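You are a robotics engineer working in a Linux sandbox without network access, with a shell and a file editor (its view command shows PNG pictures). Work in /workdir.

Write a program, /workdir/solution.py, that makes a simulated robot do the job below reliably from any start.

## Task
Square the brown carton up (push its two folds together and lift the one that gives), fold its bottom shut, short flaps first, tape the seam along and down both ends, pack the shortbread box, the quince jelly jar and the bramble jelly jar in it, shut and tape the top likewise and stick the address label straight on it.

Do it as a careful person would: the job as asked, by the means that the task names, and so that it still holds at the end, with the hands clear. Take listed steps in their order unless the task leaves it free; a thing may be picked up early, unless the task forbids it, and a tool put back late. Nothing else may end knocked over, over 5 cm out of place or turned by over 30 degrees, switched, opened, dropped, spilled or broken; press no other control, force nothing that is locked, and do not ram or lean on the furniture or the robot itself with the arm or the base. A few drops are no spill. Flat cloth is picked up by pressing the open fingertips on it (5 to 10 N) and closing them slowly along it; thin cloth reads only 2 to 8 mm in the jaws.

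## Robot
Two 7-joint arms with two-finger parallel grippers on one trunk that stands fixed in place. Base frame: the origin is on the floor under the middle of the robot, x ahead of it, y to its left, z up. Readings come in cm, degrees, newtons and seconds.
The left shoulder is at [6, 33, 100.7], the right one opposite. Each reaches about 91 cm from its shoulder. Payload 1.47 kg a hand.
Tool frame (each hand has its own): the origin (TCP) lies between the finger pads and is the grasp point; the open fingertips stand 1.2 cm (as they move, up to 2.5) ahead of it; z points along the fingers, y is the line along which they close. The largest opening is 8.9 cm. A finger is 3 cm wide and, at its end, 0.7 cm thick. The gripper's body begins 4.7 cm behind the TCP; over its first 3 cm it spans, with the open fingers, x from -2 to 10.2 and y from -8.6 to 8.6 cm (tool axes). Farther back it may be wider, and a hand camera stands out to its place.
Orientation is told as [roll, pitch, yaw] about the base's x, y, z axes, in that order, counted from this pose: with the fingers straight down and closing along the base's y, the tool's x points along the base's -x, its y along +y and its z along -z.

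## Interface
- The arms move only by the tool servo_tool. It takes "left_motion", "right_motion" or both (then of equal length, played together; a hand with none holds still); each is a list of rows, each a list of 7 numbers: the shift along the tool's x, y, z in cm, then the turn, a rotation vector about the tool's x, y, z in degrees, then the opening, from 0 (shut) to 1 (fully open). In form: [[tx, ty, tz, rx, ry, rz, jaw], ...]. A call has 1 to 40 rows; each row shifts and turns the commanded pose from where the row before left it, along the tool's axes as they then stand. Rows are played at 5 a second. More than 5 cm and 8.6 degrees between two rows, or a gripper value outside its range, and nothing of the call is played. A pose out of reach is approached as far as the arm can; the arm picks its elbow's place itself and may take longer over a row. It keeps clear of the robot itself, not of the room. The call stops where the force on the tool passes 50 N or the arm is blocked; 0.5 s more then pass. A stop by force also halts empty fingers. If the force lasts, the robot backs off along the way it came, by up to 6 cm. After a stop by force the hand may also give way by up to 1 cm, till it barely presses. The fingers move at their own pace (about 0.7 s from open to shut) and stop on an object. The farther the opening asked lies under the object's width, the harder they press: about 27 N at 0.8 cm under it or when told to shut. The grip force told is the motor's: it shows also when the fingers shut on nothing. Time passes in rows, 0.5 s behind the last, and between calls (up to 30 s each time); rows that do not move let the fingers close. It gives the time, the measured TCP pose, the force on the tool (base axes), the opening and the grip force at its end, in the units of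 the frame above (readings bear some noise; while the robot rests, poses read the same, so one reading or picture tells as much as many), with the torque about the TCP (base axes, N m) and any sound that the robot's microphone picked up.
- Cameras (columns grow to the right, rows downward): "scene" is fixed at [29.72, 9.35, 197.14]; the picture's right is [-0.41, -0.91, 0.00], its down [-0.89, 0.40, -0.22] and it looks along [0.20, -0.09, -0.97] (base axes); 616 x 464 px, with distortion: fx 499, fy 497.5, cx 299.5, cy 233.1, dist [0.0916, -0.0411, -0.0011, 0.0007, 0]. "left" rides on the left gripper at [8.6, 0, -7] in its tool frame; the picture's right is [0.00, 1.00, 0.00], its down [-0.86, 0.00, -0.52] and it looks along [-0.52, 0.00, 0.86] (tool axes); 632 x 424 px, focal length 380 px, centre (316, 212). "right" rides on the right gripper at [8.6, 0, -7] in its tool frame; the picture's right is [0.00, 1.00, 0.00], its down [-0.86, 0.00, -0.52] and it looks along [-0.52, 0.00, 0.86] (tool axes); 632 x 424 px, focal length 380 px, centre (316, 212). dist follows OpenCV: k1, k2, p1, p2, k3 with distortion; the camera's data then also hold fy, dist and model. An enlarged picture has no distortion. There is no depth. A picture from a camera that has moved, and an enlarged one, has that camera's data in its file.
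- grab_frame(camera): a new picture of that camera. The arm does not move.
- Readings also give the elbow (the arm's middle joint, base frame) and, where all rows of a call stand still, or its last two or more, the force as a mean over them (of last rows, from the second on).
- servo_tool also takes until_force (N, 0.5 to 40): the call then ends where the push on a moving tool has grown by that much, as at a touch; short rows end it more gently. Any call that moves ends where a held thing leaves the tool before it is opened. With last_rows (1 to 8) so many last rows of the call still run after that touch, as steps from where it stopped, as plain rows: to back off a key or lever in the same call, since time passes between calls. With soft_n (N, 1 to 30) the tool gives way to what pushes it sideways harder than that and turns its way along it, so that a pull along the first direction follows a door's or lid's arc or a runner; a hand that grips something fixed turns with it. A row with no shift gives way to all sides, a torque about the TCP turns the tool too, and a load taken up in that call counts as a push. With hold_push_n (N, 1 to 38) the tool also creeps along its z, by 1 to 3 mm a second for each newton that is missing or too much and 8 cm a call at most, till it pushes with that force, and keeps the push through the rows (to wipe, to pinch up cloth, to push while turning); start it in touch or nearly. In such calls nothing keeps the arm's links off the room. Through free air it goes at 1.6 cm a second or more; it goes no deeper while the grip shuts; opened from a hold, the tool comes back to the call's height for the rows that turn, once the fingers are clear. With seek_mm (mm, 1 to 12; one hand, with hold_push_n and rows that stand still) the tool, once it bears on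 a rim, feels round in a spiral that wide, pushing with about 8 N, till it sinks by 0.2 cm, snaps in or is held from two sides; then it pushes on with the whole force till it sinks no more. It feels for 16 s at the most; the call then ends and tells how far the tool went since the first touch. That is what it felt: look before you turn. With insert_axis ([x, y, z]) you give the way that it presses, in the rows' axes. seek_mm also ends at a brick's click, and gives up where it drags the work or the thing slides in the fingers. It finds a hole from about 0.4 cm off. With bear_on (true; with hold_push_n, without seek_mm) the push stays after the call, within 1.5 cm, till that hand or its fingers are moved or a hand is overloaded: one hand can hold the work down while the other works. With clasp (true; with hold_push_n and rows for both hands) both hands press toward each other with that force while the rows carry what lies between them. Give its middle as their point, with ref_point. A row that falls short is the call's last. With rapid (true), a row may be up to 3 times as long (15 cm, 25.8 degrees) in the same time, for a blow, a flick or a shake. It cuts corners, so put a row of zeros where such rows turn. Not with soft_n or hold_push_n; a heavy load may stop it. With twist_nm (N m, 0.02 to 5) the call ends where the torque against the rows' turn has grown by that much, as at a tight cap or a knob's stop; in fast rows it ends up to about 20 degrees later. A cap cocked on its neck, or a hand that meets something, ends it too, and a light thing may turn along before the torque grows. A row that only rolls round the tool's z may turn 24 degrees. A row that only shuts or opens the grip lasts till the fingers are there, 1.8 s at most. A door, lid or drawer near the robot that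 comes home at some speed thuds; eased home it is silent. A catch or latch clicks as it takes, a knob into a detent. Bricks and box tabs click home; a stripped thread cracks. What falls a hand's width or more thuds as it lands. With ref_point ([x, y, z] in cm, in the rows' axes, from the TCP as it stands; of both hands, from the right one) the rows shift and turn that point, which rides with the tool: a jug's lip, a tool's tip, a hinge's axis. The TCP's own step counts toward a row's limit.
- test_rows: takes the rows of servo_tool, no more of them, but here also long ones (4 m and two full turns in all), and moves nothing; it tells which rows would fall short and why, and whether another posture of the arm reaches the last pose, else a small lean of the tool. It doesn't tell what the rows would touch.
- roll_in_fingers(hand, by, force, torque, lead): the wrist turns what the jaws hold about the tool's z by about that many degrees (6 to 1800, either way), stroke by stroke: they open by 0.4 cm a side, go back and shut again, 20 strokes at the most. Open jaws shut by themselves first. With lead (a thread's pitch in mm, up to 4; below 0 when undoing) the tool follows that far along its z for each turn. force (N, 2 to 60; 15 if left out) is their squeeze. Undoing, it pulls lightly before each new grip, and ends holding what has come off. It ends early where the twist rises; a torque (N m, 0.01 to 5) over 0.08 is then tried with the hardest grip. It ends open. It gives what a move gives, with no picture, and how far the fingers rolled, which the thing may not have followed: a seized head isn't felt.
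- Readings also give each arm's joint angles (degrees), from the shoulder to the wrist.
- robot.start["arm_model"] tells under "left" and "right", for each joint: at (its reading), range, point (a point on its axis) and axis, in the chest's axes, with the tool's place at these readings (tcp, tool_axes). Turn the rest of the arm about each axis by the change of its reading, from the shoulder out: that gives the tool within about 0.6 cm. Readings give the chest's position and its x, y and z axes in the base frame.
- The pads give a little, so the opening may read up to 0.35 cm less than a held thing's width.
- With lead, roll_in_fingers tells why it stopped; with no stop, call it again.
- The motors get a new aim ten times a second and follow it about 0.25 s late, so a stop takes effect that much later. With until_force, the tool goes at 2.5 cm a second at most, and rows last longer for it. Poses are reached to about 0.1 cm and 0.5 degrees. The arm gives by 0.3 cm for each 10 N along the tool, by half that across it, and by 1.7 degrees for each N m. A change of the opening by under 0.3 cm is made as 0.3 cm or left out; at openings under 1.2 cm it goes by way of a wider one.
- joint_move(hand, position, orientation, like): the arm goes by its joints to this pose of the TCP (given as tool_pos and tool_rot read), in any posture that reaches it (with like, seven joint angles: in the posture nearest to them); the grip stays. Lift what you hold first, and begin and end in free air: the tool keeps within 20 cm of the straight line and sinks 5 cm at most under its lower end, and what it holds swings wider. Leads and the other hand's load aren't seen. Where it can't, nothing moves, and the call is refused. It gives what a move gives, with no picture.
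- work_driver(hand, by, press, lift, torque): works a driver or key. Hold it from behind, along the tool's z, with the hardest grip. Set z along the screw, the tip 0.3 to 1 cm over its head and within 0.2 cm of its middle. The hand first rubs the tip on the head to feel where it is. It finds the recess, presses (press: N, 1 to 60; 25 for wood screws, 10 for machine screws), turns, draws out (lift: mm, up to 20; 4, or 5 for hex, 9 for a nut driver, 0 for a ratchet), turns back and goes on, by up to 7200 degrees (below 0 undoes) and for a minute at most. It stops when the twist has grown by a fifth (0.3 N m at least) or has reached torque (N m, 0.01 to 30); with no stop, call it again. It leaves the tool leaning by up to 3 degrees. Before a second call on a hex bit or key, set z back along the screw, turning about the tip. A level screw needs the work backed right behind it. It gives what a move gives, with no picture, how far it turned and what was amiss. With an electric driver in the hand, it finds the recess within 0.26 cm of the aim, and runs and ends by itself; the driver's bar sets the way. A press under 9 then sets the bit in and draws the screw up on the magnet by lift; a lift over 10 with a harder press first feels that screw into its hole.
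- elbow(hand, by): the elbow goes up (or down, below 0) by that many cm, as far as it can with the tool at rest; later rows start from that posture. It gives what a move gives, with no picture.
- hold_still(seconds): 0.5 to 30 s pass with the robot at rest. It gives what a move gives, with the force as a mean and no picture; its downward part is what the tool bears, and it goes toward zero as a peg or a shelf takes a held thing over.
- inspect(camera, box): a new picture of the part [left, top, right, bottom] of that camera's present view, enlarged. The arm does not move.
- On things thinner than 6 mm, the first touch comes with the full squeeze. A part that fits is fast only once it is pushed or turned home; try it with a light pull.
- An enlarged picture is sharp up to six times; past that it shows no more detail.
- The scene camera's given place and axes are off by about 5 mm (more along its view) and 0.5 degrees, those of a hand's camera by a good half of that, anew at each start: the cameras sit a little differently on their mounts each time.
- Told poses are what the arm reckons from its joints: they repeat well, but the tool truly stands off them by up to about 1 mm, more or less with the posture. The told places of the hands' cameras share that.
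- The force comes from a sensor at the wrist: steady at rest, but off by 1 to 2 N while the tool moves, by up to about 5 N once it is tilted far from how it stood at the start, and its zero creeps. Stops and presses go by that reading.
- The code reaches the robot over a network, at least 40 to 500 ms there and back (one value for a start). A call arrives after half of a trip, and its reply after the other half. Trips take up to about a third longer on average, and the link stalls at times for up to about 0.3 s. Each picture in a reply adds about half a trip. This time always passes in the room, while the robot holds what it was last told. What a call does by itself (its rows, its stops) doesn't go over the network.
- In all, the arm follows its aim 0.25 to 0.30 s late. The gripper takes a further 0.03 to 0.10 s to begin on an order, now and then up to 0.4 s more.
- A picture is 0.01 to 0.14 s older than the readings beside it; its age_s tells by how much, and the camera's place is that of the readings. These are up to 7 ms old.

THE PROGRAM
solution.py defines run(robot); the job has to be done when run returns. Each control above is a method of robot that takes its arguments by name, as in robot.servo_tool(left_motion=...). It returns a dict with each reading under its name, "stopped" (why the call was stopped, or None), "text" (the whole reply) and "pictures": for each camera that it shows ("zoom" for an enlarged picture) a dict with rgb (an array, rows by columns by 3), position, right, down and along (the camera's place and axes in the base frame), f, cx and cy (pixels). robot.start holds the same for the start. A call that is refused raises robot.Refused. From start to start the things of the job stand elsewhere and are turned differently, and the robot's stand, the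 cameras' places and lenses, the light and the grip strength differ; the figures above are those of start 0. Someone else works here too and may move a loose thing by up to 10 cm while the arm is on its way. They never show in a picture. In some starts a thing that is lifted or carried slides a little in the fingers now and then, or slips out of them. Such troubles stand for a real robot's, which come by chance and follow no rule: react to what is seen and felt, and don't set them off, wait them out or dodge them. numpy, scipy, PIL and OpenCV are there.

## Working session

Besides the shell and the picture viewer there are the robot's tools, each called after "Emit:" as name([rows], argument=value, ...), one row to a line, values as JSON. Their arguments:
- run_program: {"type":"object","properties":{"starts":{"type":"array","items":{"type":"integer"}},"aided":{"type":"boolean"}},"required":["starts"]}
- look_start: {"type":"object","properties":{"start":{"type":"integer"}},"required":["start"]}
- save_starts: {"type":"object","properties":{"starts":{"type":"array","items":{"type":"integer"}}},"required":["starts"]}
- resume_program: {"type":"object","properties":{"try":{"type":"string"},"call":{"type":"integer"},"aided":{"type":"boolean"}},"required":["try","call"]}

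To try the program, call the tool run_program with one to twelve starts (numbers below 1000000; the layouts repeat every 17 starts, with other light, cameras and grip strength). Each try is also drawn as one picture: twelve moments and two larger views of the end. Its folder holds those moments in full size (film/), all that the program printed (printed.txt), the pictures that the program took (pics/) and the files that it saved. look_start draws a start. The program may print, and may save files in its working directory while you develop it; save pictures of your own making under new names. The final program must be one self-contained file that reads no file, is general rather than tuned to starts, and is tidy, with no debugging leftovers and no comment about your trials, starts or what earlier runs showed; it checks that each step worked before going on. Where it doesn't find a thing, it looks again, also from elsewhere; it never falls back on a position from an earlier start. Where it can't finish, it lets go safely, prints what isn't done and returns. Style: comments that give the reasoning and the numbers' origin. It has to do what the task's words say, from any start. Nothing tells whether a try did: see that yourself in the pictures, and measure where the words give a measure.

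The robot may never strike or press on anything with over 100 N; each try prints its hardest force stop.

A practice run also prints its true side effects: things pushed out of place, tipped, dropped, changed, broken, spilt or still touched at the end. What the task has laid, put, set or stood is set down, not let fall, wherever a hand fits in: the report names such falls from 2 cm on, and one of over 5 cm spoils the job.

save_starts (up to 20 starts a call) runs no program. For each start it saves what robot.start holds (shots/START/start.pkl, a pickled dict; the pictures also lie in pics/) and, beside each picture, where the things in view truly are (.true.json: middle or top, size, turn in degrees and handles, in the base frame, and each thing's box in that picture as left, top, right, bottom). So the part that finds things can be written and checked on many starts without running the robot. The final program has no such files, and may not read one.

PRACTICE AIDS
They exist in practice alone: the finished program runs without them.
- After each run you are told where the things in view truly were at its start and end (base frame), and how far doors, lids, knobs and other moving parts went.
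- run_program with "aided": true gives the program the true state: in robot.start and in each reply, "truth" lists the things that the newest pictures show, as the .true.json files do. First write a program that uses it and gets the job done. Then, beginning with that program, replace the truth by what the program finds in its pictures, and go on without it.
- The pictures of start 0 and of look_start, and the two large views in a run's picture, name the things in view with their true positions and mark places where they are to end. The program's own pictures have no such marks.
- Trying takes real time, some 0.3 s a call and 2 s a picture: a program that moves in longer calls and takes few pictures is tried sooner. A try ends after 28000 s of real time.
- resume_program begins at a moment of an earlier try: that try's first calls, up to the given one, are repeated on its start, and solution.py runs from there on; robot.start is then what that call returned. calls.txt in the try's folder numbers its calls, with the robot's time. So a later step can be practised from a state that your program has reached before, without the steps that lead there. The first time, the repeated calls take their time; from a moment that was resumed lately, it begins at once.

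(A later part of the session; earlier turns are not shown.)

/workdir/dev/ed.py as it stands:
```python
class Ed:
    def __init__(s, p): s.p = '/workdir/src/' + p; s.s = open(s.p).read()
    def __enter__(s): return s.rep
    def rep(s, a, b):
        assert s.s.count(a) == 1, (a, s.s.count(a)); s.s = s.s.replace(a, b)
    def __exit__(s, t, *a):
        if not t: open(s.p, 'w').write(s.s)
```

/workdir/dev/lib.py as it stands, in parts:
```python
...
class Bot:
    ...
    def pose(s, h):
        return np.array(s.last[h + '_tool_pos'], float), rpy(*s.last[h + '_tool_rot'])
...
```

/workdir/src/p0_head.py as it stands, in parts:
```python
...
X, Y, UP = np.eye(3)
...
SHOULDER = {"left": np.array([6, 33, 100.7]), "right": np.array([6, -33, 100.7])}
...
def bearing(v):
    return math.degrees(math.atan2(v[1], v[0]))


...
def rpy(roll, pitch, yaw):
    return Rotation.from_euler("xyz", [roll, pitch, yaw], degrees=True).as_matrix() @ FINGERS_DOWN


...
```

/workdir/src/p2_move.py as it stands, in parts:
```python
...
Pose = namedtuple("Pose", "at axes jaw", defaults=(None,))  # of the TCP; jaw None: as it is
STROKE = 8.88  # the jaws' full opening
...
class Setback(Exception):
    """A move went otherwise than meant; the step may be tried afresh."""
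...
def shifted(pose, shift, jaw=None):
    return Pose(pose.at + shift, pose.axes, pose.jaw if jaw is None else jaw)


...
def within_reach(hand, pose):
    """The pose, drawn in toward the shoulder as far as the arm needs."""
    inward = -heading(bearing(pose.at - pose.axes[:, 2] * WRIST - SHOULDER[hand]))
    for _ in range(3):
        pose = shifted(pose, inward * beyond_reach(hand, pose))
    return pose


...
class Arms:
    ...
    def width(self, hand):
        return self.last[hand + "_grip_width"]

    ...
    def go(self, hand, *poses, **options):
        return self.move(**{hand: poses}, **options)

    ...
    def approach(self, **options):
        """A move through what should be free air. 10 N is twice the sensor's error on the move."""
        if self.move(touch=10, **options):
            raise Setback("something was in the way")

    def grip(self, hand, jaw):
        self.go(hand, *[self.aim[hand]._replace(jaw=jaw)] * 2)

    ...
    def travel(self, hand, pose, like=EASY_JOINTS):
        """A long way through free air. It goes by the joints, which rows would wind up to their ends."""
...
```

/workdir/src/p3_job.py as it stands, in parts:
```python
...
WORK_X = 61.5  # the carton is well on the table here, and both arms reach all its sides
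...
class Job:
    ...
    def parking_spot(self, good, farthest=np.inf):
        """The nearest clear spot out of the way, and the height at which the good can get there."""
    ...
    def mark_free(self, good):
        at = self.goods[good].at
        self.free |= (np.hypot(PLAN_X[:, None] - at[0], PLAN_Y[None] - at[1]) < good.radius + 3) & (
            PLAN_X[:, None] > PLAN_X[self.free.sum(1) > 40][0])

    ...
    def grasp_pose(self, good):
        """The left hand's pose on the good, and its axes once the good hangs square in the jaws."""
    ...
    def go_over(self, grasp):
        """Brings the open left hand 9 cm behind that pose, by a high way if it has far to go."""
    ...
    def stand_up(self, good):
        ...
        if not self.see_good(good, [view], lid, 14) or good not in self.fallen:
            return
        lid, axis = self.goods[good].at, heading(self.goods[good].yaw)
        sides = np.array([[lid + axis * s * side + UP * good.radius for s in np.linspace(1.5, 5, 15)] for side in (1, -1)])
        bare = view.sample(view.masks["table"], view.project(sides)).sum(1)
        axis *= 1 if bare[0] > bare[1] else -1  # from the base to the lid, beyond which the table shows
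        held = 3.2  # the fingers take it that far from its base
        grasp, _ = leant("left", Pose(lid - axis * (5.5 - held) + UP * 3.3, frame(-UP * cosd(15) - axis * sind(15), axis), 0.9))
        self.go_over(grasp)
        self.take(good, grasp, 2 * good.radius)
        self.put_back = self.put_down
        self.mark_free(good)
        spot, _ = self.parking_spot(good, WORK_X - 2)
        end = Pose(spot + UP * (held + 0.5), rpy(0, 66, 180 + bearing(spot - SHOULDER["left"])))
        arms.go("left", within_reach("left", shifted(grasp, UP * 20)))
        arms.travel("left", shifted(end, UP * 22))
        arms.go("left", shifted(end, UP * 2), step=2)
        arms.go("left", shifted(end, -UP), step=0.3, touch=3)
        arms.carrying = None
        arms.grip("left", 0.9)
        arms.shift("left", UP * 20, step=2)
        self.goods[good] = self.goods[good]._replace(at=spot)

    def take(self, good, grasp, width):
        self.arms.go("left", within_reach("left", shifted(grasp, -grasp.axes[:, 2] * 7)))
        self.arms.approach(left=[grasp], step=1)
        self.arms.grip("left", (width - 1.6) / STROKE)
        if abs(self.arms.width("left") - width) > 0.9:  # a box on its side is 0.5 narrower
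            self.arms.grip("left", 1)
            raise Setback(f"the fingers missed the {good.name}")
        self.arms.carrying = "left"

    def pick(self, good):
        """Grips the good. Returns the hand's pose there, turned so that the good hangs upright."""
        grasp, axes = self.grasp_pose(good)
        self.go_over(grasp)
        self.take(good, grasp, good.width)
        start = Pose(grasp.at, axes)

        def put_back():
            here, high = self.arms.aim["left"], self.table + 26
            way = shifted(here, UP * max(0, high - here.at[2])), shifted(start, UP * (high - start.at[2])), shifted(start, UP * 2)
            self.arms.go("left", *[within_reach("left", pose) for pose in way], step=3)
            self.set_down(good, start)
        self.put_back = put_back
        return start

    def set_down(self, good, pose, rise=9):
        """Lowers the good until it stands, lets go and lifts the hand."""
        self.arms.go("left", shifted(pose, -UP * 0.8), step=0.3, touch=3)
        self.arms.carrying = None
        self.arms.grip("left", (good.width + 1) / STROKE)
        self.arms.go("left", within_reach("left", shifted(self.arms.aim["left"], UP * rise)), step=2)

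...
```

```bash
cd /workdir; sed -n 801,1175p src/p3_job.py; cat src/dbg.py; cat src/x5.py
```

```text
    def pick_gun(self):
        """Takes the gun up till it hangs nose down. Returns its roller's place in the tool's frame."""
        arms = self.arms
        self.find_gun()
        self.gun_home = self.gun_home or self.gun
        way = gun_way(self.gun, self.gun_home)[0]
        grasp, lean = leant("right", way[0])
        arms.go("right", within_reach("right", shifted(grasp, -grasp.axes[:, 2] * 7)))
        arms.approach(right=[grasp], step=1)
        arms.grip("right", 0)
        if abs(arms.width("right") - 2.0) > 0.6:
            arms.grip("right", 0.6)
            raise Setback("the fingers missed the gun's handle")
        arms.carrying, self.put_back = "right", self.return_gun
        gripped, _ = self.see_handle()
        arms.go("right", *way[1:], step=3)
        width, tail = self.see_handle()
        if lean > 1 or abs(width / gripped - 1) > 0.055:
            raise Setback("the tape gun sits askew in the fingers")
        return ROLLER - X * (TAIL - tail)

    def see_handle(self):
        """The held handle's width in the picture, which grows by 2.5 percent for each degree that
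        the gun swivels, and the place of its tail along the tool's x, which shows a slide."""
        view = self.picture("right")
        _, patches = cv2.connectedComponents(view.masks["red"].astype(np.uint8))
        widths = (view.masks["red"] & (patches == patches[int(view.centre[1]), int(view.centre[0])])).sum(1)
        top = np.argmax(widths > 30)
        ray = CAMERA_AXES[2] + CAMERA_AXES[1] * (top - view.centre[1]) / view.focal
        tail = (CAMERA_AT + ray * (1.2 - CAMERA_AT[2]) / ray[2])[0]  # the handle's lower edge is 1.2 ahead of the TCP
        return max(1, widths[110:130].mean()), tail if top else TAIL

    def return_gun(self):
        """Lays the gun down where it was first taken up, from wherever the hand is."""
        arms, here = self.arms, self.arms.aim["right"]
        way = gun_way(self.gun_home, self.gun_home)[0]
        if flat_distance(here.at, way[-1].at) > 15 and here.axes[2, 2] > -0.5:  # it is at the carton
            high = max(here.at[2], self.table + 42)
            arms.go("right", *[pose._replace(at=vec(*pose.at[:2], high)) for pose in (here, way[-1])], swing=6)
        else:
            way = way[:1 + np.argmax([np.trace(pose.axes.T @ here.axes) + 1e-3 * k for k, pose in enumerate(way)])]
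        arms.go("right", *way[:0:-1], step=3)
        arms.go("right", shifted(way[0], -UP * 0.5), step=0.3, touch=5)
        arms.carrying = None
        arms.grip("right", 0.6)
        arms.shift("right", UP * 22)
        arms.ready("right")
        self.gun = self.gun_home

    def run_tape(self, foot, roller):
        """Rolls the tape up the right end, along the seam and down the left end, and cuts it.

        The tape takes where the roller presses with over 4 N. The left hand holds the carton all
        the while: ahead of the roller at first, then behind it.
        """
        arms = self.arms
        top = self.carton.at + UP * (foot + SHUT_END)
        ahead = -heading(self.carton.yaw)
        wall = END + ROLLER_RADIUS
        place = vec(0, 0, 0)  # the roller's aim: along the seam, above the top, and the gun's lean

        def gun_at(s, z, lean):
            barrel, side = ahead * sind(lean) - UP * cosd(lean), np.cross(UP, ahead)
            axes = frame(-side, -barrel)
            # At the first end the wrist hangs low; skewing the gun lifts it over the label's stand.
            low = self.table + 21 - (top + UP * z - axes @ roller)[2]
            if lean > 0 and low > 0:
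                axes = turn(ahead, math.degrees(math.asin(low / WRIST))) @ axes
            return Pose(top + ahead * s + UP * z - axes @ roller, axes)

        def roll(*stations, step=0.7, swing=3):
            arms.go("right", *[gun_at(*station) for station in stations], step=step, swing=swing)
            place[:] = stations[-1]

        def bear(normal, force, stiffness):
            gone = arms.press("right", ahead * normal[0] + UP * normal[1], force, zero, stiffness)
            place[:2] -= vec(*normal) * gone

        def get_past(normal, *wider):
            """The roller may catch on the flaps' ends at an edge, and then has to go round it wider."""
            for _ in range(3):
                if (arms.force("right") - zero) @ normal > 3.5:
                    roll(place + wider)

        def hold(pose, force):
            arms.go("left", within_reach("left", shifted(pose, UP * 12)), shifted(pose, UP * 5))
            arms.go("left", shifted(pose, UP * 1.5), step=1)
            arms.go("left", shifted(pose, -UP * 0.3), step=0.7)
            arms.press("left", UP, force, left_zero)
            arms.shift("left", (arms.force("left") - left_zero) * vec(0.08, 0.08, 0))  # eases the sideways push
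            arms.press("left", UP, force, left_zero)

        # The spread fingertips come down on both long flaps at once.
        axes = frame(-UP * cosd(40) - ahead * sind(40), ahead)
        first_hold = tips_at(top + ahead * 9 - axes[:, 0] * HALF_FINGER, axes, 0.5)
        arms.travel("left", shifted(first_hold, UP * 16))
        left_zero = arms.force("left")
        hold(first_hold, 15)

        # A steep lean keeps the wall's push from prying the jaws open; the roll must clear the table.
        lean = 60 if foot > SHUT_END else 52
        roll((-wall - 6, 0, 35), step=3, swing=6)
        roll((-wall - 2.5, -TAPE_DOWN, lean), step=2)
        roll((-wall - 0.8, -TAPE_DOWN, lean))
        zero = arms.force("right")
        arms.heard.clear()
        bear((-1, 0), 6.5, 12)
        roll((place[0], -2.4, lean))
        bear((-1, 0), 6.5, 12)
        here = arms.measured("right")
        error = (here.at + here.axes @ roller - top) @ ahead + wall
        roll((place[0], -0.8, lean))
        if "rip" not in arms.heard:
            raise Setback("the tape did not take")
        # The push tips the carton, whose near end rises by up to 0.7 cm.
        roll((error - 11.6, 0.1, lean), (error - 11.3, 1, lean - 5), (error - 10.5, 1.6, lean - 10), step=0.4)
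        get_past(-ahead, 0, 0.6, 0)
        roll((error - 10, place[1] - 0.3, 0))
        for s in (-10, -4, 2):
            if s > -10:
                roll((s, place[1], -9), step=1)  # at this lean the push passes through the grip
            bear((0, 1), 9, 20)

        # The tape now holds the flaps. The left hand makes way, and comes back over the gun.
        here = arms.aim["left"]
        aside = Pose(vec(52, top[1] + 50, self.table + 38), rpy(0, 20, 180))
        arms.go("left", shifted(here, UP * 4), shifted(here, UP * 8 + ahead * 4), aside)
        bear((0, 1), 9, 20)
        roll((9, place[1], -9), step=1)
        roll((9, place[1] + 0.25, -40), (9, place[1] + 0.1, -70))
        # Wide, where the walls bear the push, and steep, to leave the gun room for the cut.
        axes = frame(-UP * cosd(10) - ahead * sind(10), -ahead)
        second_hold = tips_at(top - ahead * 2 + axes[:, 0] * HALF_FINGER, axes, 1)
        above_hold = within_reach("left", shifted(second_hold, UP * 14))
        crossing = Pose(vec(58, top[1] + 20, self.table + 46), turn(np.cross(UP, ahead), 8) @ axes, 1)
        arms.go("left", crossing, above_hold)
        arms.raise_elbow("left")
        left_zero = arms.force("left")
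        hold(second_hold, 18)
        bear((0, 1), 5.5, 8)
        roll((error + 10.2, place[1], -70))
        roll((error + 11.3, 1.1, -72), (error + 12.4, 0.5, -80), (error + 12.6, -1.6, -80), step=0.5)
        get_past(UP, 0.7, 0, 0)
        bear((1, 0), 6, 12)
        for z in (-2.6, 0.6 - TAPE_DOWN):  # the level gun sags by the rest
            roll((place[0], z, -80))
            bear((1, 0), 6, 12)
        # Raising the handle brings the blade against the carton.
        end, before = place[0], len(arms.heard)
        for lean in (-55, -45, -40, -35):
            roll((end + 0.3, z, lean))
            if "snap" in arms.heard[before:]:
                break
        # The handle sinks to let the left hand by; farther out, the right wrist meets the left shoulder.
        roll((end + 1.5, z, -45), (end + 1.5, z, -62), step=1.5, swing=6)
        arms.go("left", above_hold, crossing, aside)
        roll((end + 2, z, -45), (end + 2, 5, -30), (end - 4, 10, -10), step=3, swing=6)

    def tape_holds(self, foot):
        """Whether tape covers the whole seam, on both flaps, and runs 3 cm down both ends."""
        along, across = carton_axes(self.carton.yaw)
        top = self.carton.at + UP * (foot + SHUT_END)
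        ends = {"left": -along, "right": along}
        views = self.look(**{hand: camera_at(top + out * 25 - across * 12 + UP * 25, top + out * 4 - across * 2)
                             for hand, out in ends.items()})

        def taped(view, places, offsets):
            """Tape is more orange than card by 0.7 to 1.1; glare may halve that."""
            orange = view.red - view.blue
            strip, card = (view.sample(orange, view.project(np.array([[p + across * x for x in xs] for p in places])))
                           for xs in (offsets, (-5.3, 5.3)))
            return strip - card.min(1, keepdims=True) > 0.35

        seam = [top + along * s for s in np.linspace(-9.5, 9.5, 20)]
        covered = np.any([taped(view, seam, (-0.8, 0.8)) for view in views], 0).mean()
        down = [taped(view, [top + out * END - UP * z for z in (1, 2, 3)], (-1, 0, 1)).any(1).all()
                for view, out in zip(views, ends.values())]
        return covered > 0.9 and all(down)

    def gun_is_home(self):
        if not self.gun_home:
            return True
        self.find_gun()
        self.arms.ready("right")
        return flat_distance(self.gun.at, self.gun_home.at) < 3 and abs(wrap(self.gun.yaw - self.gun_home.yaw)) < 12

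    def tape(self, foot):
        """The seam is set square to the right arm, which then reaches both its ends alike."""
        y = self.work_y(27.5)
        stances = standing(foot, 86, 50, 50), standing(foot, 90, 90, 90, 3)

        def get_ready():
            self.fold_shut(foot)  # in case a flap has come up since
            self.bring(stances, y, bearing(vec(WORK_X, y) - SHOULDER["right"][:2]) - 90)
            return self.pick_gun()

        def action():
            self.run_tape(foot, self.attempt(get_ready, tries=6))
            self.return_gun()

        def done():
            self.achieve(self.gun_is_home, lambda: (self.pick_gun(), self.return_gun()))
            self.bring(stances, self.work_y(31), CROSSWISE)
            return self.tape_holds(foot)
        self.achieve(done, action)

    # ------------------------------------------------------------ the label

    def take_label(self):
        """Pinches the label's free end, on the near side of its stand, and lifts it off."""
        arms, at = self.arms, self.label.at
        views = self.look(right=camera_at(vec(min(at[0] - 8, 58), at[1], self.table + 34), at + UP * 4))
        self.label = self.search(LABEL, "label", "right", views)
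        outward = bearing(self.label.at - SHOULDER["right"])
        yaw = outward + wrap(self.label.yaw - outward, 180)
        middle = self.label.at + UP * (self.label.form[0] + 0.2)

        def at_stand(back, up, jaw=0.25):
            return pinch(middle - heading(yaw) * back + UP * up, yaw, 20, jaw)

        def put_back():
            arms.go("right", at_stand(0, 18), at_stand(0, 6), swing=6)
            arms.go("right", at_stand(0, 0.3), step=0.7, touch=5)
            self.let_go_label(at_stand(3, 0.4), at_stand(8, 6))
        arms.travel("right", at_stand(6, 15), (outward - 10, 30, 0, 110, 0, -20, 90))
        arms.go("right", at_stand(6, 3), at_stand(6, 3))
        arms.approach(right=[at_stand(2.5, 0.4), at_stand(0, 0)], step=1)
        arms.grip("right", 0)
        arms.carrying, self.put_back = "right", put_back
        arms.go("right", at_stand(0, 6), at_stand(0, 18), step=1.5)

    def let_go_label(self, *way_out):
        """The jaws open only a little, or the lower finger would lift the label off again."""
        self.arms.carrying = None
        self.arms.grip("right", 0.15)
        self.arms.go("right", *[pose._replace(jaw=0.15) for pose in way_out], step=0.7)

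    def label_place(self):
        """The middle of the near top flap, and the yaw along it toward the left."""
        return self.carton.at + UP * 2 * SHUT_END - carton_axes(self.carton.yaw)[1] * WIDTH / 4, self.carton.yaw + 180

    def label_view(self):
        """The left hand's pose for a look from over the label's place, out of the right hand's way."""
        middle, yaw = self.label_place()
        return camera_at(middle + heading(yaw) * 6 + UP * 31, middle + X * 2, -heading(yaw))

    def lay_label(self):
        """Lays the label on the near top flap, after a look at how it hangs in the fingers."""
        arms = self.arms
        middle, yaw = self.label_place()
        arms.go("right", pinch(vec(56, (middle[1] + self.label.at[1]) / 2, self.table + 26), 50, 25))
        arms.travel("left", self.label_view())
        for _ in range(3):
            hover, hover_yaw = middle + UP * 8, yaw
            arms.go("right", pinch(hover + UP * 3, yaw, 25), pinch(hover, yaw, 25), swing=6)
            view = self.picture("left")
            carton = find([view], SEALED, self.table, self.carton.at, self.carton.yaw, 14, 40)
            if carton.match < GOOD_MATCH:
                raise Setback("the carton is no longer where it was")
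            self.carton = carton
            middle, yaw = self.label_place()
            if flat_distance(middle, hover) < 2:
                break
        held = find([view], label_at(hover[2] - self.table - PINCHED * sind(35), 35, 0.5), self.table, hover, hover_yaw, 6, 30)
        if held.match < 0.2:  # the upper finger hides a fifth of it, which halves the match
            raise Setback("the label is not in the fingers")
        skew = wrap(held.yaw - hover_yaw)
        middle = middle - heading(yaw + 90) * ((held.at - hover) @ heading(hover_yaw + 90) - PINCHED * sind(skew))

        def on_top(ahead, up, tilt):
            return pinch(middle + heading(yaw) * ahead + UP * up, yaw - skew, tilt)
        way_out = on_top(-3, 2.6, 35), on_top(-8, 5, 35), on_top(-12, 11, 35)
        self.put_back = lambda: self.let_go_label(*way_out)
        # The hanging end touches first and sticks; the hand then sinks on an arc round it.
        arms.go("right", on_top(1.3, 7, 25), on_top(1.3, 5.4, 25), step=1)
        arms.go("right", on_top(1.2, 4.4, 25), on_top(0.7, 3.1, 25), on_top(0.2, 1.6, 35), step=0.5)
        self.dab(middle, yaw, [(4, 0)])
        self.let_go_label(*way_out)
        arms.go("right", on_top(-18, 16, 35))
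        self.dab(middle, yaw, [(s, side) for s in (4.2, 2.1, 0, -2.1, -4.2) for side in (-1.2, 1.2)])
        arms.shift("left", UP * 14)

    def dab(self, middle, yaw, spots):
        """Presses the left fingertips on these spots of the label; a wipe would drag the carton along."""
        arms, along, across = self.arms, heading(yaw), heading(yaw - 90)
        for s, side in spots:
            down = tips_at(middle + along * s + across * side, frame(-UP * cosd(25) - along * sind(25), across), 0)
            if arms.aim["left"].at[2] > down.at[2] + 10:
                arms.go("left", shifted(down, along * 4 + UP * 14), shifted(down, UP * 6))
            arms.go("left", shifted(arms.aim["left"], UP * 2), shifted(down, UP * 1.5), step=1.5)
            zero = arms.force("left")
            arms.go("left", down, step=0.7)
            arms.press("left", UP, 8, zero)

    def label_sticks(self):
        """Whether the label is on the carton. Once there it cannot be taken off, so it has to be straight."""
        self.see_carton(SEALED)
        view, = self.look(left=self.label_view())
        middle, yaw = self.label_place()
        found = find([view] + self.views, label_at(2 * SHUT_END), self.table, middle, yaw, 12)
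        if found.match > GOOD_MATCH and abs(wrap(found.yaw - yaw, 180)) > 6:
            raise Failed("the label sticks askew")
        return found.match > GOOD_MATCH

    def stick_label(self):
        def action():
            self.bring([SEALED], self.work_y(31), CROSSWISE)
            self.take_label()
            self.lay_label()
        self.achieve(self.label_sticks, action)

    # ------------------------------------------------------------ all of it

    def prepare(self):
        self.attempt(self.survey)
        self.attempt(self.feel_table)
        self.make_room()

    def square_up(self):
        def lay_out():
            self.achieve(self.flat_is_placed, self.place_flat, tries=4)

        def first_look():
            lay_out()
            self.calibrate()

        def action():
            if self.carton.form[0] < 10:
                lay_out()
            self.square()

        def squared():
            self.see_carton(FLAT, lying(45, 20), SQUARED)
            return self.carton.form[0] > 72  # the clasp and the short flaps do the rest
        self.attempt(first_look)
        self.achieve(squared, action, tries=4)

    def fold_bottom(self):
        self.turn_over(SQUARED, standing(OPEN_END), OPEN_END, SIDE)
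        self.fold_shut(OPEN_END)

    def stand_upright(self):
        on_side = lying(90, 1, far_shut=True)
        self.turn_over(standing(OPEN_END, 90, 90, 90, 3), on_side, SIDE, OPEN_END)
        self.turn_over(on_side, standing(SHUT_END), SHUT_END, SIDE)

    def pack_all(self):
        self.stand_upright()
        for good in GOODS:
            self.achieve(lambda: self.is_packed(good), lambda: self.pack(good), tries=4)
            self.goods.pop(good, None)

    def steps(self):
        return [("finding the things", self.prepare),
                ("squaring the carton", self.square_up),
                ("folding the bottom", self.fold_bottom),
                ("taping the bottom", lambda: self.tape(OPEN_END)),
                ("packing", self.pack_all),
                ("folding the top", lambda: self.fold_shut(SHUT_END)),
                ("taping the top", lambda: self.tape(SHUT_END)),
                ("sticking the label on", self.stick_label)]


def run(robot):
    job = Job(robot)
    steps = job.steps()
    for number, (_, step) in enumerate(steps):
        try:
            step()
        except (Failed, Setback) as trouble:
            job.withdraw()
            print(f"Stopped, since {trouble}. Not done: {', '.join(name for name, _ in steps[number:])}.")
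            return
    job.withdraw()
    print("The carton is packed, taped and labelled.")


# ======================= development overlay =======================
import json, pickle, base64, traceback, time
from PIL import Image
FIRST, LAST, STATE = 0, 99, None
#CONFIG
def log(*a):
    with open('log.txt', 'a') as f: print(*a, file=f)
class Spy:
    def __init__(s, r): s.r = r; s.start = r.start; s.Refused = r.Refused; s.n = 0; s.T = {}; s.pic = 0; s.t = 0
    def __getattr__(s, name):
        def call(**kw):
            import sys
            fr = sys._getframe(1); who = []
            while fr and len(who) < 2:
                if fr.f_code.co_name not in ('move', 'go', 'shift', 'grip', 'approach', 'picture', 'look', 'travel', 'ready', '<listcomp>', '<lambda>', 'roll', 'press'): who.append(f'{fr.f_code.co_name}:{fr.f_lineno}')
                fr = fr.f_back
            try: r = getattr(s.r, name)(**kw)
            except s.Refused as e: s.n += 1; log(s.n, 'REFUSED', name, who, e); raise
            s.n += 1; f = lambda a, n=1: ','.join(f'{x:.{n}f}' for x in a)
            if name == 'grab_frame':
                p = r['pictures'][kw['camera']]; nm = f'v{s.n:03d}_{kw["camera"]}'
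                json.dump({k: (v.tolist() if hasattr(v, 'tolist') else v) for k, v in p.items() if k != 'rgb'} | {'truth': r.get('truth')}, open(nm + '.json', 'w')); Image.fromarray(p['rgb']).save(nm + '.png')
                s.T.update({t['name']: t for t in r.get('truth') or []}); log(s.n, 'PIC', nm, who[0])
                return r
            hands = [h for h in HANDS if h + '_motion' in kw or kw.get('hand') == h]
            extra = [l[:150] for l in r['text'].split('\n') if not l.startswith(('left_', 'right_', 'chest', 't:', 'left joints', 'right joints', 'stops so far', 'hardest'))]
            log(s.n, f"[{r['t']:.0f}]", who[0], *[f"{h[0].upper()} {f(r[h+'_tool_pos'])} F {f(r[h+'_ft_force'], 0)} w{r[h+'_grip_width']:.1f} j {f(r[h+'_joint angles'], 0)}" for h in hands], *[e.replace('the force on the tool changed by as much as was asked; the commanded pose now is', 'TOUCH').replace('; the commanded pose is now the measured one', '') for e in extra])
            return r
        return call
_find, _fit = find, fit
SPY = None
def fit(views, shape, table, pose, *a, **kw):
    r = _fit(views, shape, table, pose, *a, **kw)
    log('   FIT', shape.colour, f'lv{shape.level:.1f}', np.round(shape.form[:3], 0).tolist(), '->', np.round(r.at[:2], 2).tolist(), round(r.yaw, 1), np.round(r.form, 1 if len(r.form) < 5 else 0).tolist(), f'm{r.match:.2f}')
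    return r
_see = Job.see_carton
def see(self, *shapes):
    try: return _see(self, *shapes)
    finally:
        c = SPY.T.get('brown carton')
        if c: log('   TRUE', c['centre'], c['yaw'], c['tilt'], *[''.join(w[0] for w in k.split()[2:]) + f"={t['now']:.0f}" for k, t in sorted(SPY.T.items()) if 'now' in t and abs(t['now']) > 2.5])
        SPY.T.clear()
Job.see_carton = see
_wd = Job.withdraw
def wd(self):
    import sys
    e = sys.exc_info()[1]
    if e: log('!! ', type(e).__name__, e, [f'{f.name}:{f.lineno}' for f in traceback.extract_tb(e.__traceback__)][-4:])
    _wd(self)
Job.withdraw = wd
_steps = Job.steps
def dump(job):
    d = dict(table=job.table, mounts=job.mounts, free=np.packbits(job.free).tobytes(), goods={g.name: tuple(f) for g, f in job.goods.items()}, **{k: tuple(getattr(job, k)) for k in ('carton', 'gun', 'label')})
    d['extra'] = {k: tuple(v) for k, v in vars(job).items() if isinstance(v, Found) and k not in d}
    return base64.b85encode(__import__('zlib').compress(pickle.dumps(d))).decode()
def restore(job, text):
    d = pickle.loads(__import__('zlib').decompress(base64.b85decode(text)))
    job.table, job.mounts = d['table'], d['mounts']
    job.free = np.unpackbits(np.frombuffer(d['free'], np.uint8)).reshape(len(PLAN_X), -1) > 0
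    job.goods = {g: Found(*d['goods'][g.name]) for g in GOODS if g.name in d['goods']}
    for k in ('carton', 'gun', 'label'): setattr(job, k, Found(*d[k]))
    for k, v in d['extra'].items(): setattr(job, k, Found(*v))
    for h in HANDS: job.arms.aim[h] = job.arms.aim[h]._replace(jaw=min(1, job.arms.width(h) / STROKE))
def steps(self):
    if STATE: restore(self, STATE[0]); SPY.n = STATE[1]
    def wrapped(i, name, f):
        def g():
            log('=====', i, name, 'call', SPY.n)
            if i: open(f'state{i}.txt', 'w').write(repr((dump(self), SPY.n)))
            f()
            if i == LAST: open(f'state{i+1}.txt', 'w').write(repr((dump(self), SPY.n)))
            if i == 1: log('   MOUNTS', round(self.table, 2), *[(np.degrees(m[:3]).round(2).tolist(), m[3:].round(2).tolist()) for m in self.mounts.values()])
        return name, g
    return [wrapped(i, *s) for i, s in enumerate(_steps(self)) if FIRST <= i <= LAST]
Job.steps = steps
_run = run
def run(robot):
    global SPY
    SPY = Spy(robot); _run(SPY); log('===== end', SPY.n)
_ha = Job.see_handle
def ha(self):
    a = _ha(self); P = self.arms.measured('right'); t = SPY.T.get('red tape gun')
    log('   HANDLE', np.round(a, 2).tolist(), t and np.concatenate([P.axes.T @ (vec(*c) - P.at) for c in (t['centre'], t['handles'][0])]).round(1).tolist()); return a
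Job.see_handle = ha
# lay jars down on purpose, and have them stood up again
def steps(self):
    def tip(good, side):
        self.make_graspable(good); st = self.pick(good); a = self.arms; self.mark_free(good)
        at = vec(64, 42, self.table + 9); y = 180 + bearing(at - SHOULDER['left'])
        a.go('left', shifted(st, UP * 14), Pose(at + UP * 10, rpy(0, 8, y)))
        a.go('left', Pose(at + UP * 3, turn(heading(side), 55) @ rpy(0, 8, y)), Pose(at + UP * .5, turn(heading(side), 55) @ rpy(0, 8, y)))
        a.carrying = None; a.grip('left', 1); a.shift('left', UP * 15); a.ready('left')
    def f():
        self.attempt(self.survey); self.attempt(self.feel_table)
        for good, side in ((GOODS[2], -90), (GOODS[1], 0), (GOODS[2], 180)):
            self.attempt(lambda: tip(good, side))
            self.attempt(lambda: self.make_graspable(good))
            log('   DONE', good.name, self.goods[good].at, [(k, t['centre'], t['tilt']) for k, t in SPY.T.items() if 'jar' in k]); SPY.T.clear()
    return [('x', f)]
Job.steps = steps
```

```bash
cd /workdir; cat > tmp/e.py <<'EOF'
exec(open('/workdir/dev/ed.py').read())
with Ed('p3_job.py') as rep:
    rep('''        self.go_over(grasp)
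        self.take(good, grasp, 2 * good.radius)
        self.put_back = self.put_down
        self.mark_free(good)
        spot, _ = self.parking_spot(good, WORK_X - 2)
        end = Pose(spot + UP * (held + 0.5), rpy(0, 66, 180 + bearing(spot - SHOULDER["left"])))
        arms.go("left", within_reach("left", shifted(grasp, UP * 20)))
        arms.travel("left", shifted(end, UP * 22))
        arms.go("left", shifted(end, UP * 2), step=2)
''', '''        self.mark_free(good)
        spot, _ = self.parking_spot(good, WORK_X - 2)
        yaw = 180 + bearing(spot - SHOULDER["left"])
        end = Pose(spot + UP * (held + 0.5), rpy(0, 66, yaw))
        self.take(good, grasp, 2 * good.radius, grasp)
        arms.go("left", within_reach("left", shifted(grasp, UP * 20)))
        arms.travel("left", Pose(end.at + UP * 22, rpy(0, 0, yaw)))
        arms.go("left", shifted(end, UP * 12), shifted(end, UP * 2), step=2)
''')
    rep('''    def take(self, good, grasp, width):
        self.arms.go("left", within_reach("left", shifted(grasp, -grasp.axes[:, 2] * 7)))
        self.arms.approach(left=[grasp], step=1)
        self.arms.grip("left", (width - 1.6) / STROKE)
        if abs(self.arms.width("left") - width) > 0.9:  # a box on its side is 0.5 narrower
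            self.arms.grip("left", 1)
            raise Setback(f"the fingers missed the {good.name}")
        self.arms.carrying = "left"

    def pick(self, good):
        """Grips the good. Returns the hand's pose there, turned so that the good hangs upright."""
        grasp, axes = self.grasp_pose(good)
        self.go_over(grasp)
        self.take(good, grasp, good.width)
        start = Pose(grasp.at, axes)

        def put_back():
            here, high = self.arms.aim["left"], self.table + 26
            way = shifted(here, UP * max(0, high - here.at[2])), shifted(start, UP * (high - start.at[2])), shifted(start, UP * 2)
            self.arms.go("left", *[within_reach("left", pose) for pose in way], step=3)
            self.set_down(good, start)
        self.put_back = put_back
        return start
''', '''    def take(self, good, grasp, width, rest):
        """Grips the good at grasp. Should it have to go back, the hand sets it down at rest."""
        arms = self.arms
        self.go_over(grasp)
        arms.go("left", within_reach("left", shifted(grasp, -grasp.axes[:, 2] * 7)))
        arms.approach(left=[grasp], step=1)
        arms.grip("left", (width - 1.6) / STROKE)
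        if abs(arms.width("left") - width) > 0.9:  # a box on its side is 0.5 narrower
            arms.grip("left", 1)
            raise Setback(f"the fingers missed the {good.name}")

        def put_back():
            way = [shifted(pose, UP * max(0, self.table + 26 - pose.at[2])) for pose in (arms.aim["left"], rest)]
            arms.go("left", *[within_reach("left", pose) for pose in (*way, shifted(rest, UP * 2))], step=3)
            self.set_down(good, rest)
        arms.carrying, self.put_back = "left", put_back

    def pick(self, good):
        """Grips the good. Returns the hand's pose there, turned so that the good hangs upright."""
        grasp, axes = self.grasp_pose(good)
        start = Pose(grasp.at, axes)
        self.take(good, grasp, good.width, start)
        return start
''')
EOF
python tmp/e.py; sed -i 's/((GOODS\[2\], -90), (GOODS\[1\], 0), (GOODS\[2\], 180))/((GOODS[2], -90), (GOODS[1], 90), (GOODS[2], 135), (GOODS[1], -45))/; s/, 55) @/, 70) @/g' src/x5.py; src/mk x5.py; cat src/sm
```

```text
#!/usr/bin/env python3
"""sm RUN : one block per start"""
import sys, glob, re, os
for d in sorted(glob.glob('/workdir/runs/%s_start*' % sys.argv[1]), key=lambda d: int(d.split('start')[1])):
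    n = int(d.split('start')[1]); out = []; stage = 0; call = 0; cnt = {}
    if not os.path.exists(d + '/log.txt'): continue
    for l in open(d + '/log.txt'):
        g = re.match(r'(\d+) ', l)
        if g: call = int(g[1])
        g = re.match(r'===== (\d)', l)
        if g: stage = int(g[1])
        if l.startswith('!!'): out.append(f's{stage}@{call} ' + re.sub(r"\[.*, '(.*?)'\]", r'[\1]', l[4:].strip().split(' ', 1)[1])[:130])
        for k in ('REFUSED', 'leant on', 'out of reach', 'thud', 'blocked', 'would meet', 'limit'):
            if k in l and not l.startswith('!!'): out.append(f's{stage}@{call} {k}')
        g = re.search(r'heard: (.*)', l)
        if g and 'snap' in g[1]: out.append(f's{stage} ' + g[1].replace(', ', '+'))
        g = re.match(r'\d+ \[\d+\] (square|place_flat|fold_short_flaps|fold_long_flaps|tumble|park|take_label):', l)
        if g and g[1] != last: cnt[g[1]] = cnt.get(g[1], 0) + 1
        g = re.match(r'\d+ (?:\[\d+\]|PIC \S+) (\w+)', l)
        if g and g[1] not in ('squeeze', 'set_down'): last = g[1]
    norm = dict(square=1, fold_short_flaps=2, fold_long_flaps=2, tumble=3, take_label=1)
    print(f'{n} (L{n % 17}) {call} calls', {k: v for k, v in cnt.items() if norm.get(k) != v}, '|', '; '.join(out[:14]))
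```

Emit:
run_program(starts=[31], aided=true)

```text
start 31: the program ran to its end; ended at 192 s after 101 calls; force stops 0; side effects: none; picture: runs/083_start31/film.png
truly, at the start (base frame, cm): brown carton middle [62.9, -3.2, 74.2], turned -96.0 degrees; shortbread box middle [78.1, 17.1, 76.2], turned 78.0 degrees; brown carton inside top [59.0, -2.8, 80.3], turned -96.0 degrees; quince jelly jar middle [58.7, 18.5, 77.0], turned -88.0 degrees; bramble jelly jar middle [56.5, 30.4, 77.0], turned 97.0 degrees; address label middle [73.0, -49.1, 81.5], turned -88.0 degrees; brown carton right bottom flap middle [53.9, -18.8, 74.4], turned to -0.0 degrees (shut 90.0, open 0.0); brown carton back bottom flap middle [54.0, -14.3, 75.0], turned to 0.0 degrees (shut 90.0, open 0.0); brown carton back wall middle [61.6, -15.1, 75.0], turned to 178.0 degrees (shut 90.0, open 0.0); brown carton back top flap middle [69.2, -16.0, 75.0], turned to 0.0 degrees (shut 90.0, open 0.0); red tape gun middle [71.9, -33.8, 76.9], turned 5.0 degrees; brown carton front bottom flap middle [55.3, -2.3, 74.2], turned to 0.0 degrees (shut 90.0, open 0.0); brown carton left bottom flap middle [56.2, 2.1, 74.8], turned to 0.0 degrees (shut 90.0, open 0.0); brown carton front top flap middle [70.5, -4.0, 74.2], turned to 0.0 degrees (shut 90.0, open 0.0); brown carton left wall middle [63.4, 1.3, 74.8], turned to 2.0 degrees (shut 90.0, open 0.0); brown carton left top flap middle [70.6, 0.5, 74.8], turned to 0.0 degrees (shut 90.0, open 0.0)
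truly, at the end (base frame, cm): brown carton middle [62.9, -3.2, 74.2], turned -96.0 degrees; shortbread box middle [78.1, 17.1, 76.2], turned 78.0 degrees; brown carton inside top [59.0, -2.8, 80.3], turned -96.0 degrees; quince jelly jar middle [58.8, 17.4, 77.0], turned -95.0 degrees; bramble jelly jar middle [59.4, 41.5, 77.0], turned -70.0 degrees; address label middle [73.0, -49.1, 81.5], turned -88.0 degrees; brown carton right bottom flap middle [53.9, -18.8, 74.4], turned to -0.0 degrees (shut 90.0, open 0.0); red tape gun middle [71.9, -33.8, 76.9], turned 5.0 degrees; brown carton back bottom flap middle [54.0, -14.3, 75.0], turned to 0.0 degrees (shut 90.0, open 0.0); brown carton back wall middle [61.6, -15.1, 75.0], turned to 178.0 degrees (shut 90.0, open 0.0); brown carton back top flap middle [69.2, -16.0, 75.0], turned to 0.0 degrees (shut 90.0, open 0.0); label stand middle [75.7, -49.1, 77.7], turned -88.0 degrees; brown carton left bottom flap middle [56.2, 2.1, 74.8], turned to 0.0 degrees (shut 90.0, open 0.0); brown carton front bottom flap middle [55.3, -2.3, 74.2], turned to 0.0 degrees (shut 90.0, open 0.0); brown carton left wall middle [63.4, 1.3, 74.8], turned to 2.0 degrees (shut 90.0, open 0.0); brown carton front top flap middle [70.5, -4.0, 74.2], turned to 0.0 degrees (shut 90.0, open 0.0)
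truly, parts that move: brown carton right bottom flap turns from 90 (shut) to 0 (open) degrees: -0 at the start, -0 to -0 on the way, -0 at the end; brown carton back bottom flap turns from 90 (shut) to 0 (open) degrees: 0 at the start, 0 to 0 on the way, 0 at the end; brown carton back wall turns from 90 (shut) to 0 (open) degrees: 178 at the start, 178 to 178 on the way, 178 at the end; brown carton back top flap turns from 90 (shut) to 0 (open) degrees: 0 at the start, 0 to 0 on the way, 0 at the end; brown carton front bottom flap turns from 90 (shut) to 0 (open) degrees: 0 at the start, 0 to 0 on the way, 0 at the end; brown carton left bottom flap turns from 90 (shut) to 0 (open) degrees: 0 at the start, 0 to 0 on the way, 0 at the end; brown carton front top flap turns from 90 (shut) to 0 (open) degrees: 0 at the start, 0 to 0 on the way, 0 at the end; brown carton left wall turns from 90 (shut) to 0 (open) degrees: 2 at the start, 2 to 2 on the way, 2 at the end
Stopped, since the arm met something or fell short. Not done: x.
```

```bash
cd /workdir; src/lg 083 "DONE|!!|stand_up|FIT" | cut -c1-200 | tail -50
```

```text
   FIT card lv0.7 [2, 0, 0] -> [63.14, -3.49] -96.0 [3.0, 0.0, 0.0, -0.0, 0.0, -0.0, 0.0, -0.0, 0.0] m0.94
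   FIT green lv3.0 [] -> [77.99, 16.85] 77.8 [] m1.00
   FIT red lv5.5 [] -> [58.44, 18.36] -1.5 [] m1.00
   FIT blue lv5.5 [] -> [56.31, 30.2] -0.0 [] m1.00
   FIT red lv5.0 [] -> [63.2, -36.45] 5.4 [] m1.00
   FIT white lv7.5 [8.0, 0.0] -> [73.45, -49.11] 1.8 [7.5, -0.8] m1.00
   FIT blue lv5.5 [] -> [56.53, 30.3] 2.4 [] m0.98
   FIT blue lv5.5 [] -> [60.42, 40.12] -0.5 [] m0.09
   FIT blue lv3.0 [] -> [61.69, 41.77] 13.4 [] m0.67
   FIT blue lv5.5 [] -> [60.81, 41.74] 0.1 [] m0.11
   FIT blue lv3.0 [] -> [61.56, 41.71] 3.3 [] m1.00
32 [64] stand_up:1021 L 57.1,41.7,95.5 F 0,0,0 w8.9
33 PIC v033_left stand_up:1021
34 [67] stand_up:1021 L 55.0,31.0,106.0 F -0,0,-0 w8.9
   FIT blue lv5.5 [] -> [60.29, 41.59] 3.0 [] m0.11
   FIT blue lv3.0 [] -> [62.03, 41.62] 2.2 [] m0.58
41 [81] stand_up:1035 L 64.3,41.7,97.2 F 0,0,-3 w5.2
42 [86] stand_up:1036 L 59.0,41.5,99.7 F -0,0,-2 w5.1
43 [89] stand_up:1037 L 59.0,41.5,79.6 F 0,0,-1 w5.1
44 [92] stand_up:1038 L 59.0,41.4,77.3 F -0,-0,1 w5.1 stopped in row 10 (left hand): the force on the tool changed by as much as was asked; the commanded pose now lies on the row's line, as far along 
45 [94] stand_up:1040 L 59.0,41.4,77.3 F 0,-0,1 w8.0
46 [96] stand_up:1041 L 59.0,41.4,97.2 F 0,0,1 w8.0
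   FIT blue lv5.5 [] -> [59.32, 41.4] 2.4 [] m0.94
   DONE bramble jelly jar [59.32143523 41.39843686 73.96413601] [('quince jelly jar', [58.7, 18.5, 77.0], 0), ('bramble jelly jar', [59.4, 41.5, 77.0], 0)]
   FIT red lv5.5 [] -> [58.57, 18.54] 2.5 [] m1.00
!!  Dropped the left hand lost what it held ['tip:1875', 'go:553', 'move:530', 'note:495']
   FIT red lv5.5 [] -> [58.41, 17.68] -2.4 [] m1.00
!!  Setback the arm met something or fell short ['<lambda>:1881', 'tip:1876', 'go:553', 'move:543']
   FIT red lv5.5 [] -> [58.71, 17.41] 4.2 [] m1.00
!!  Setback the arm met something or fell short ['<lambda>:1881', 'tip:1876', 'go:553', 'move:543']
!!  Failed the arm met something or fell short ['run:1778', 'f:1881', 'attempt:822']
```

```bash
cd /workdir; src/mk
```

```text
(no output)
```

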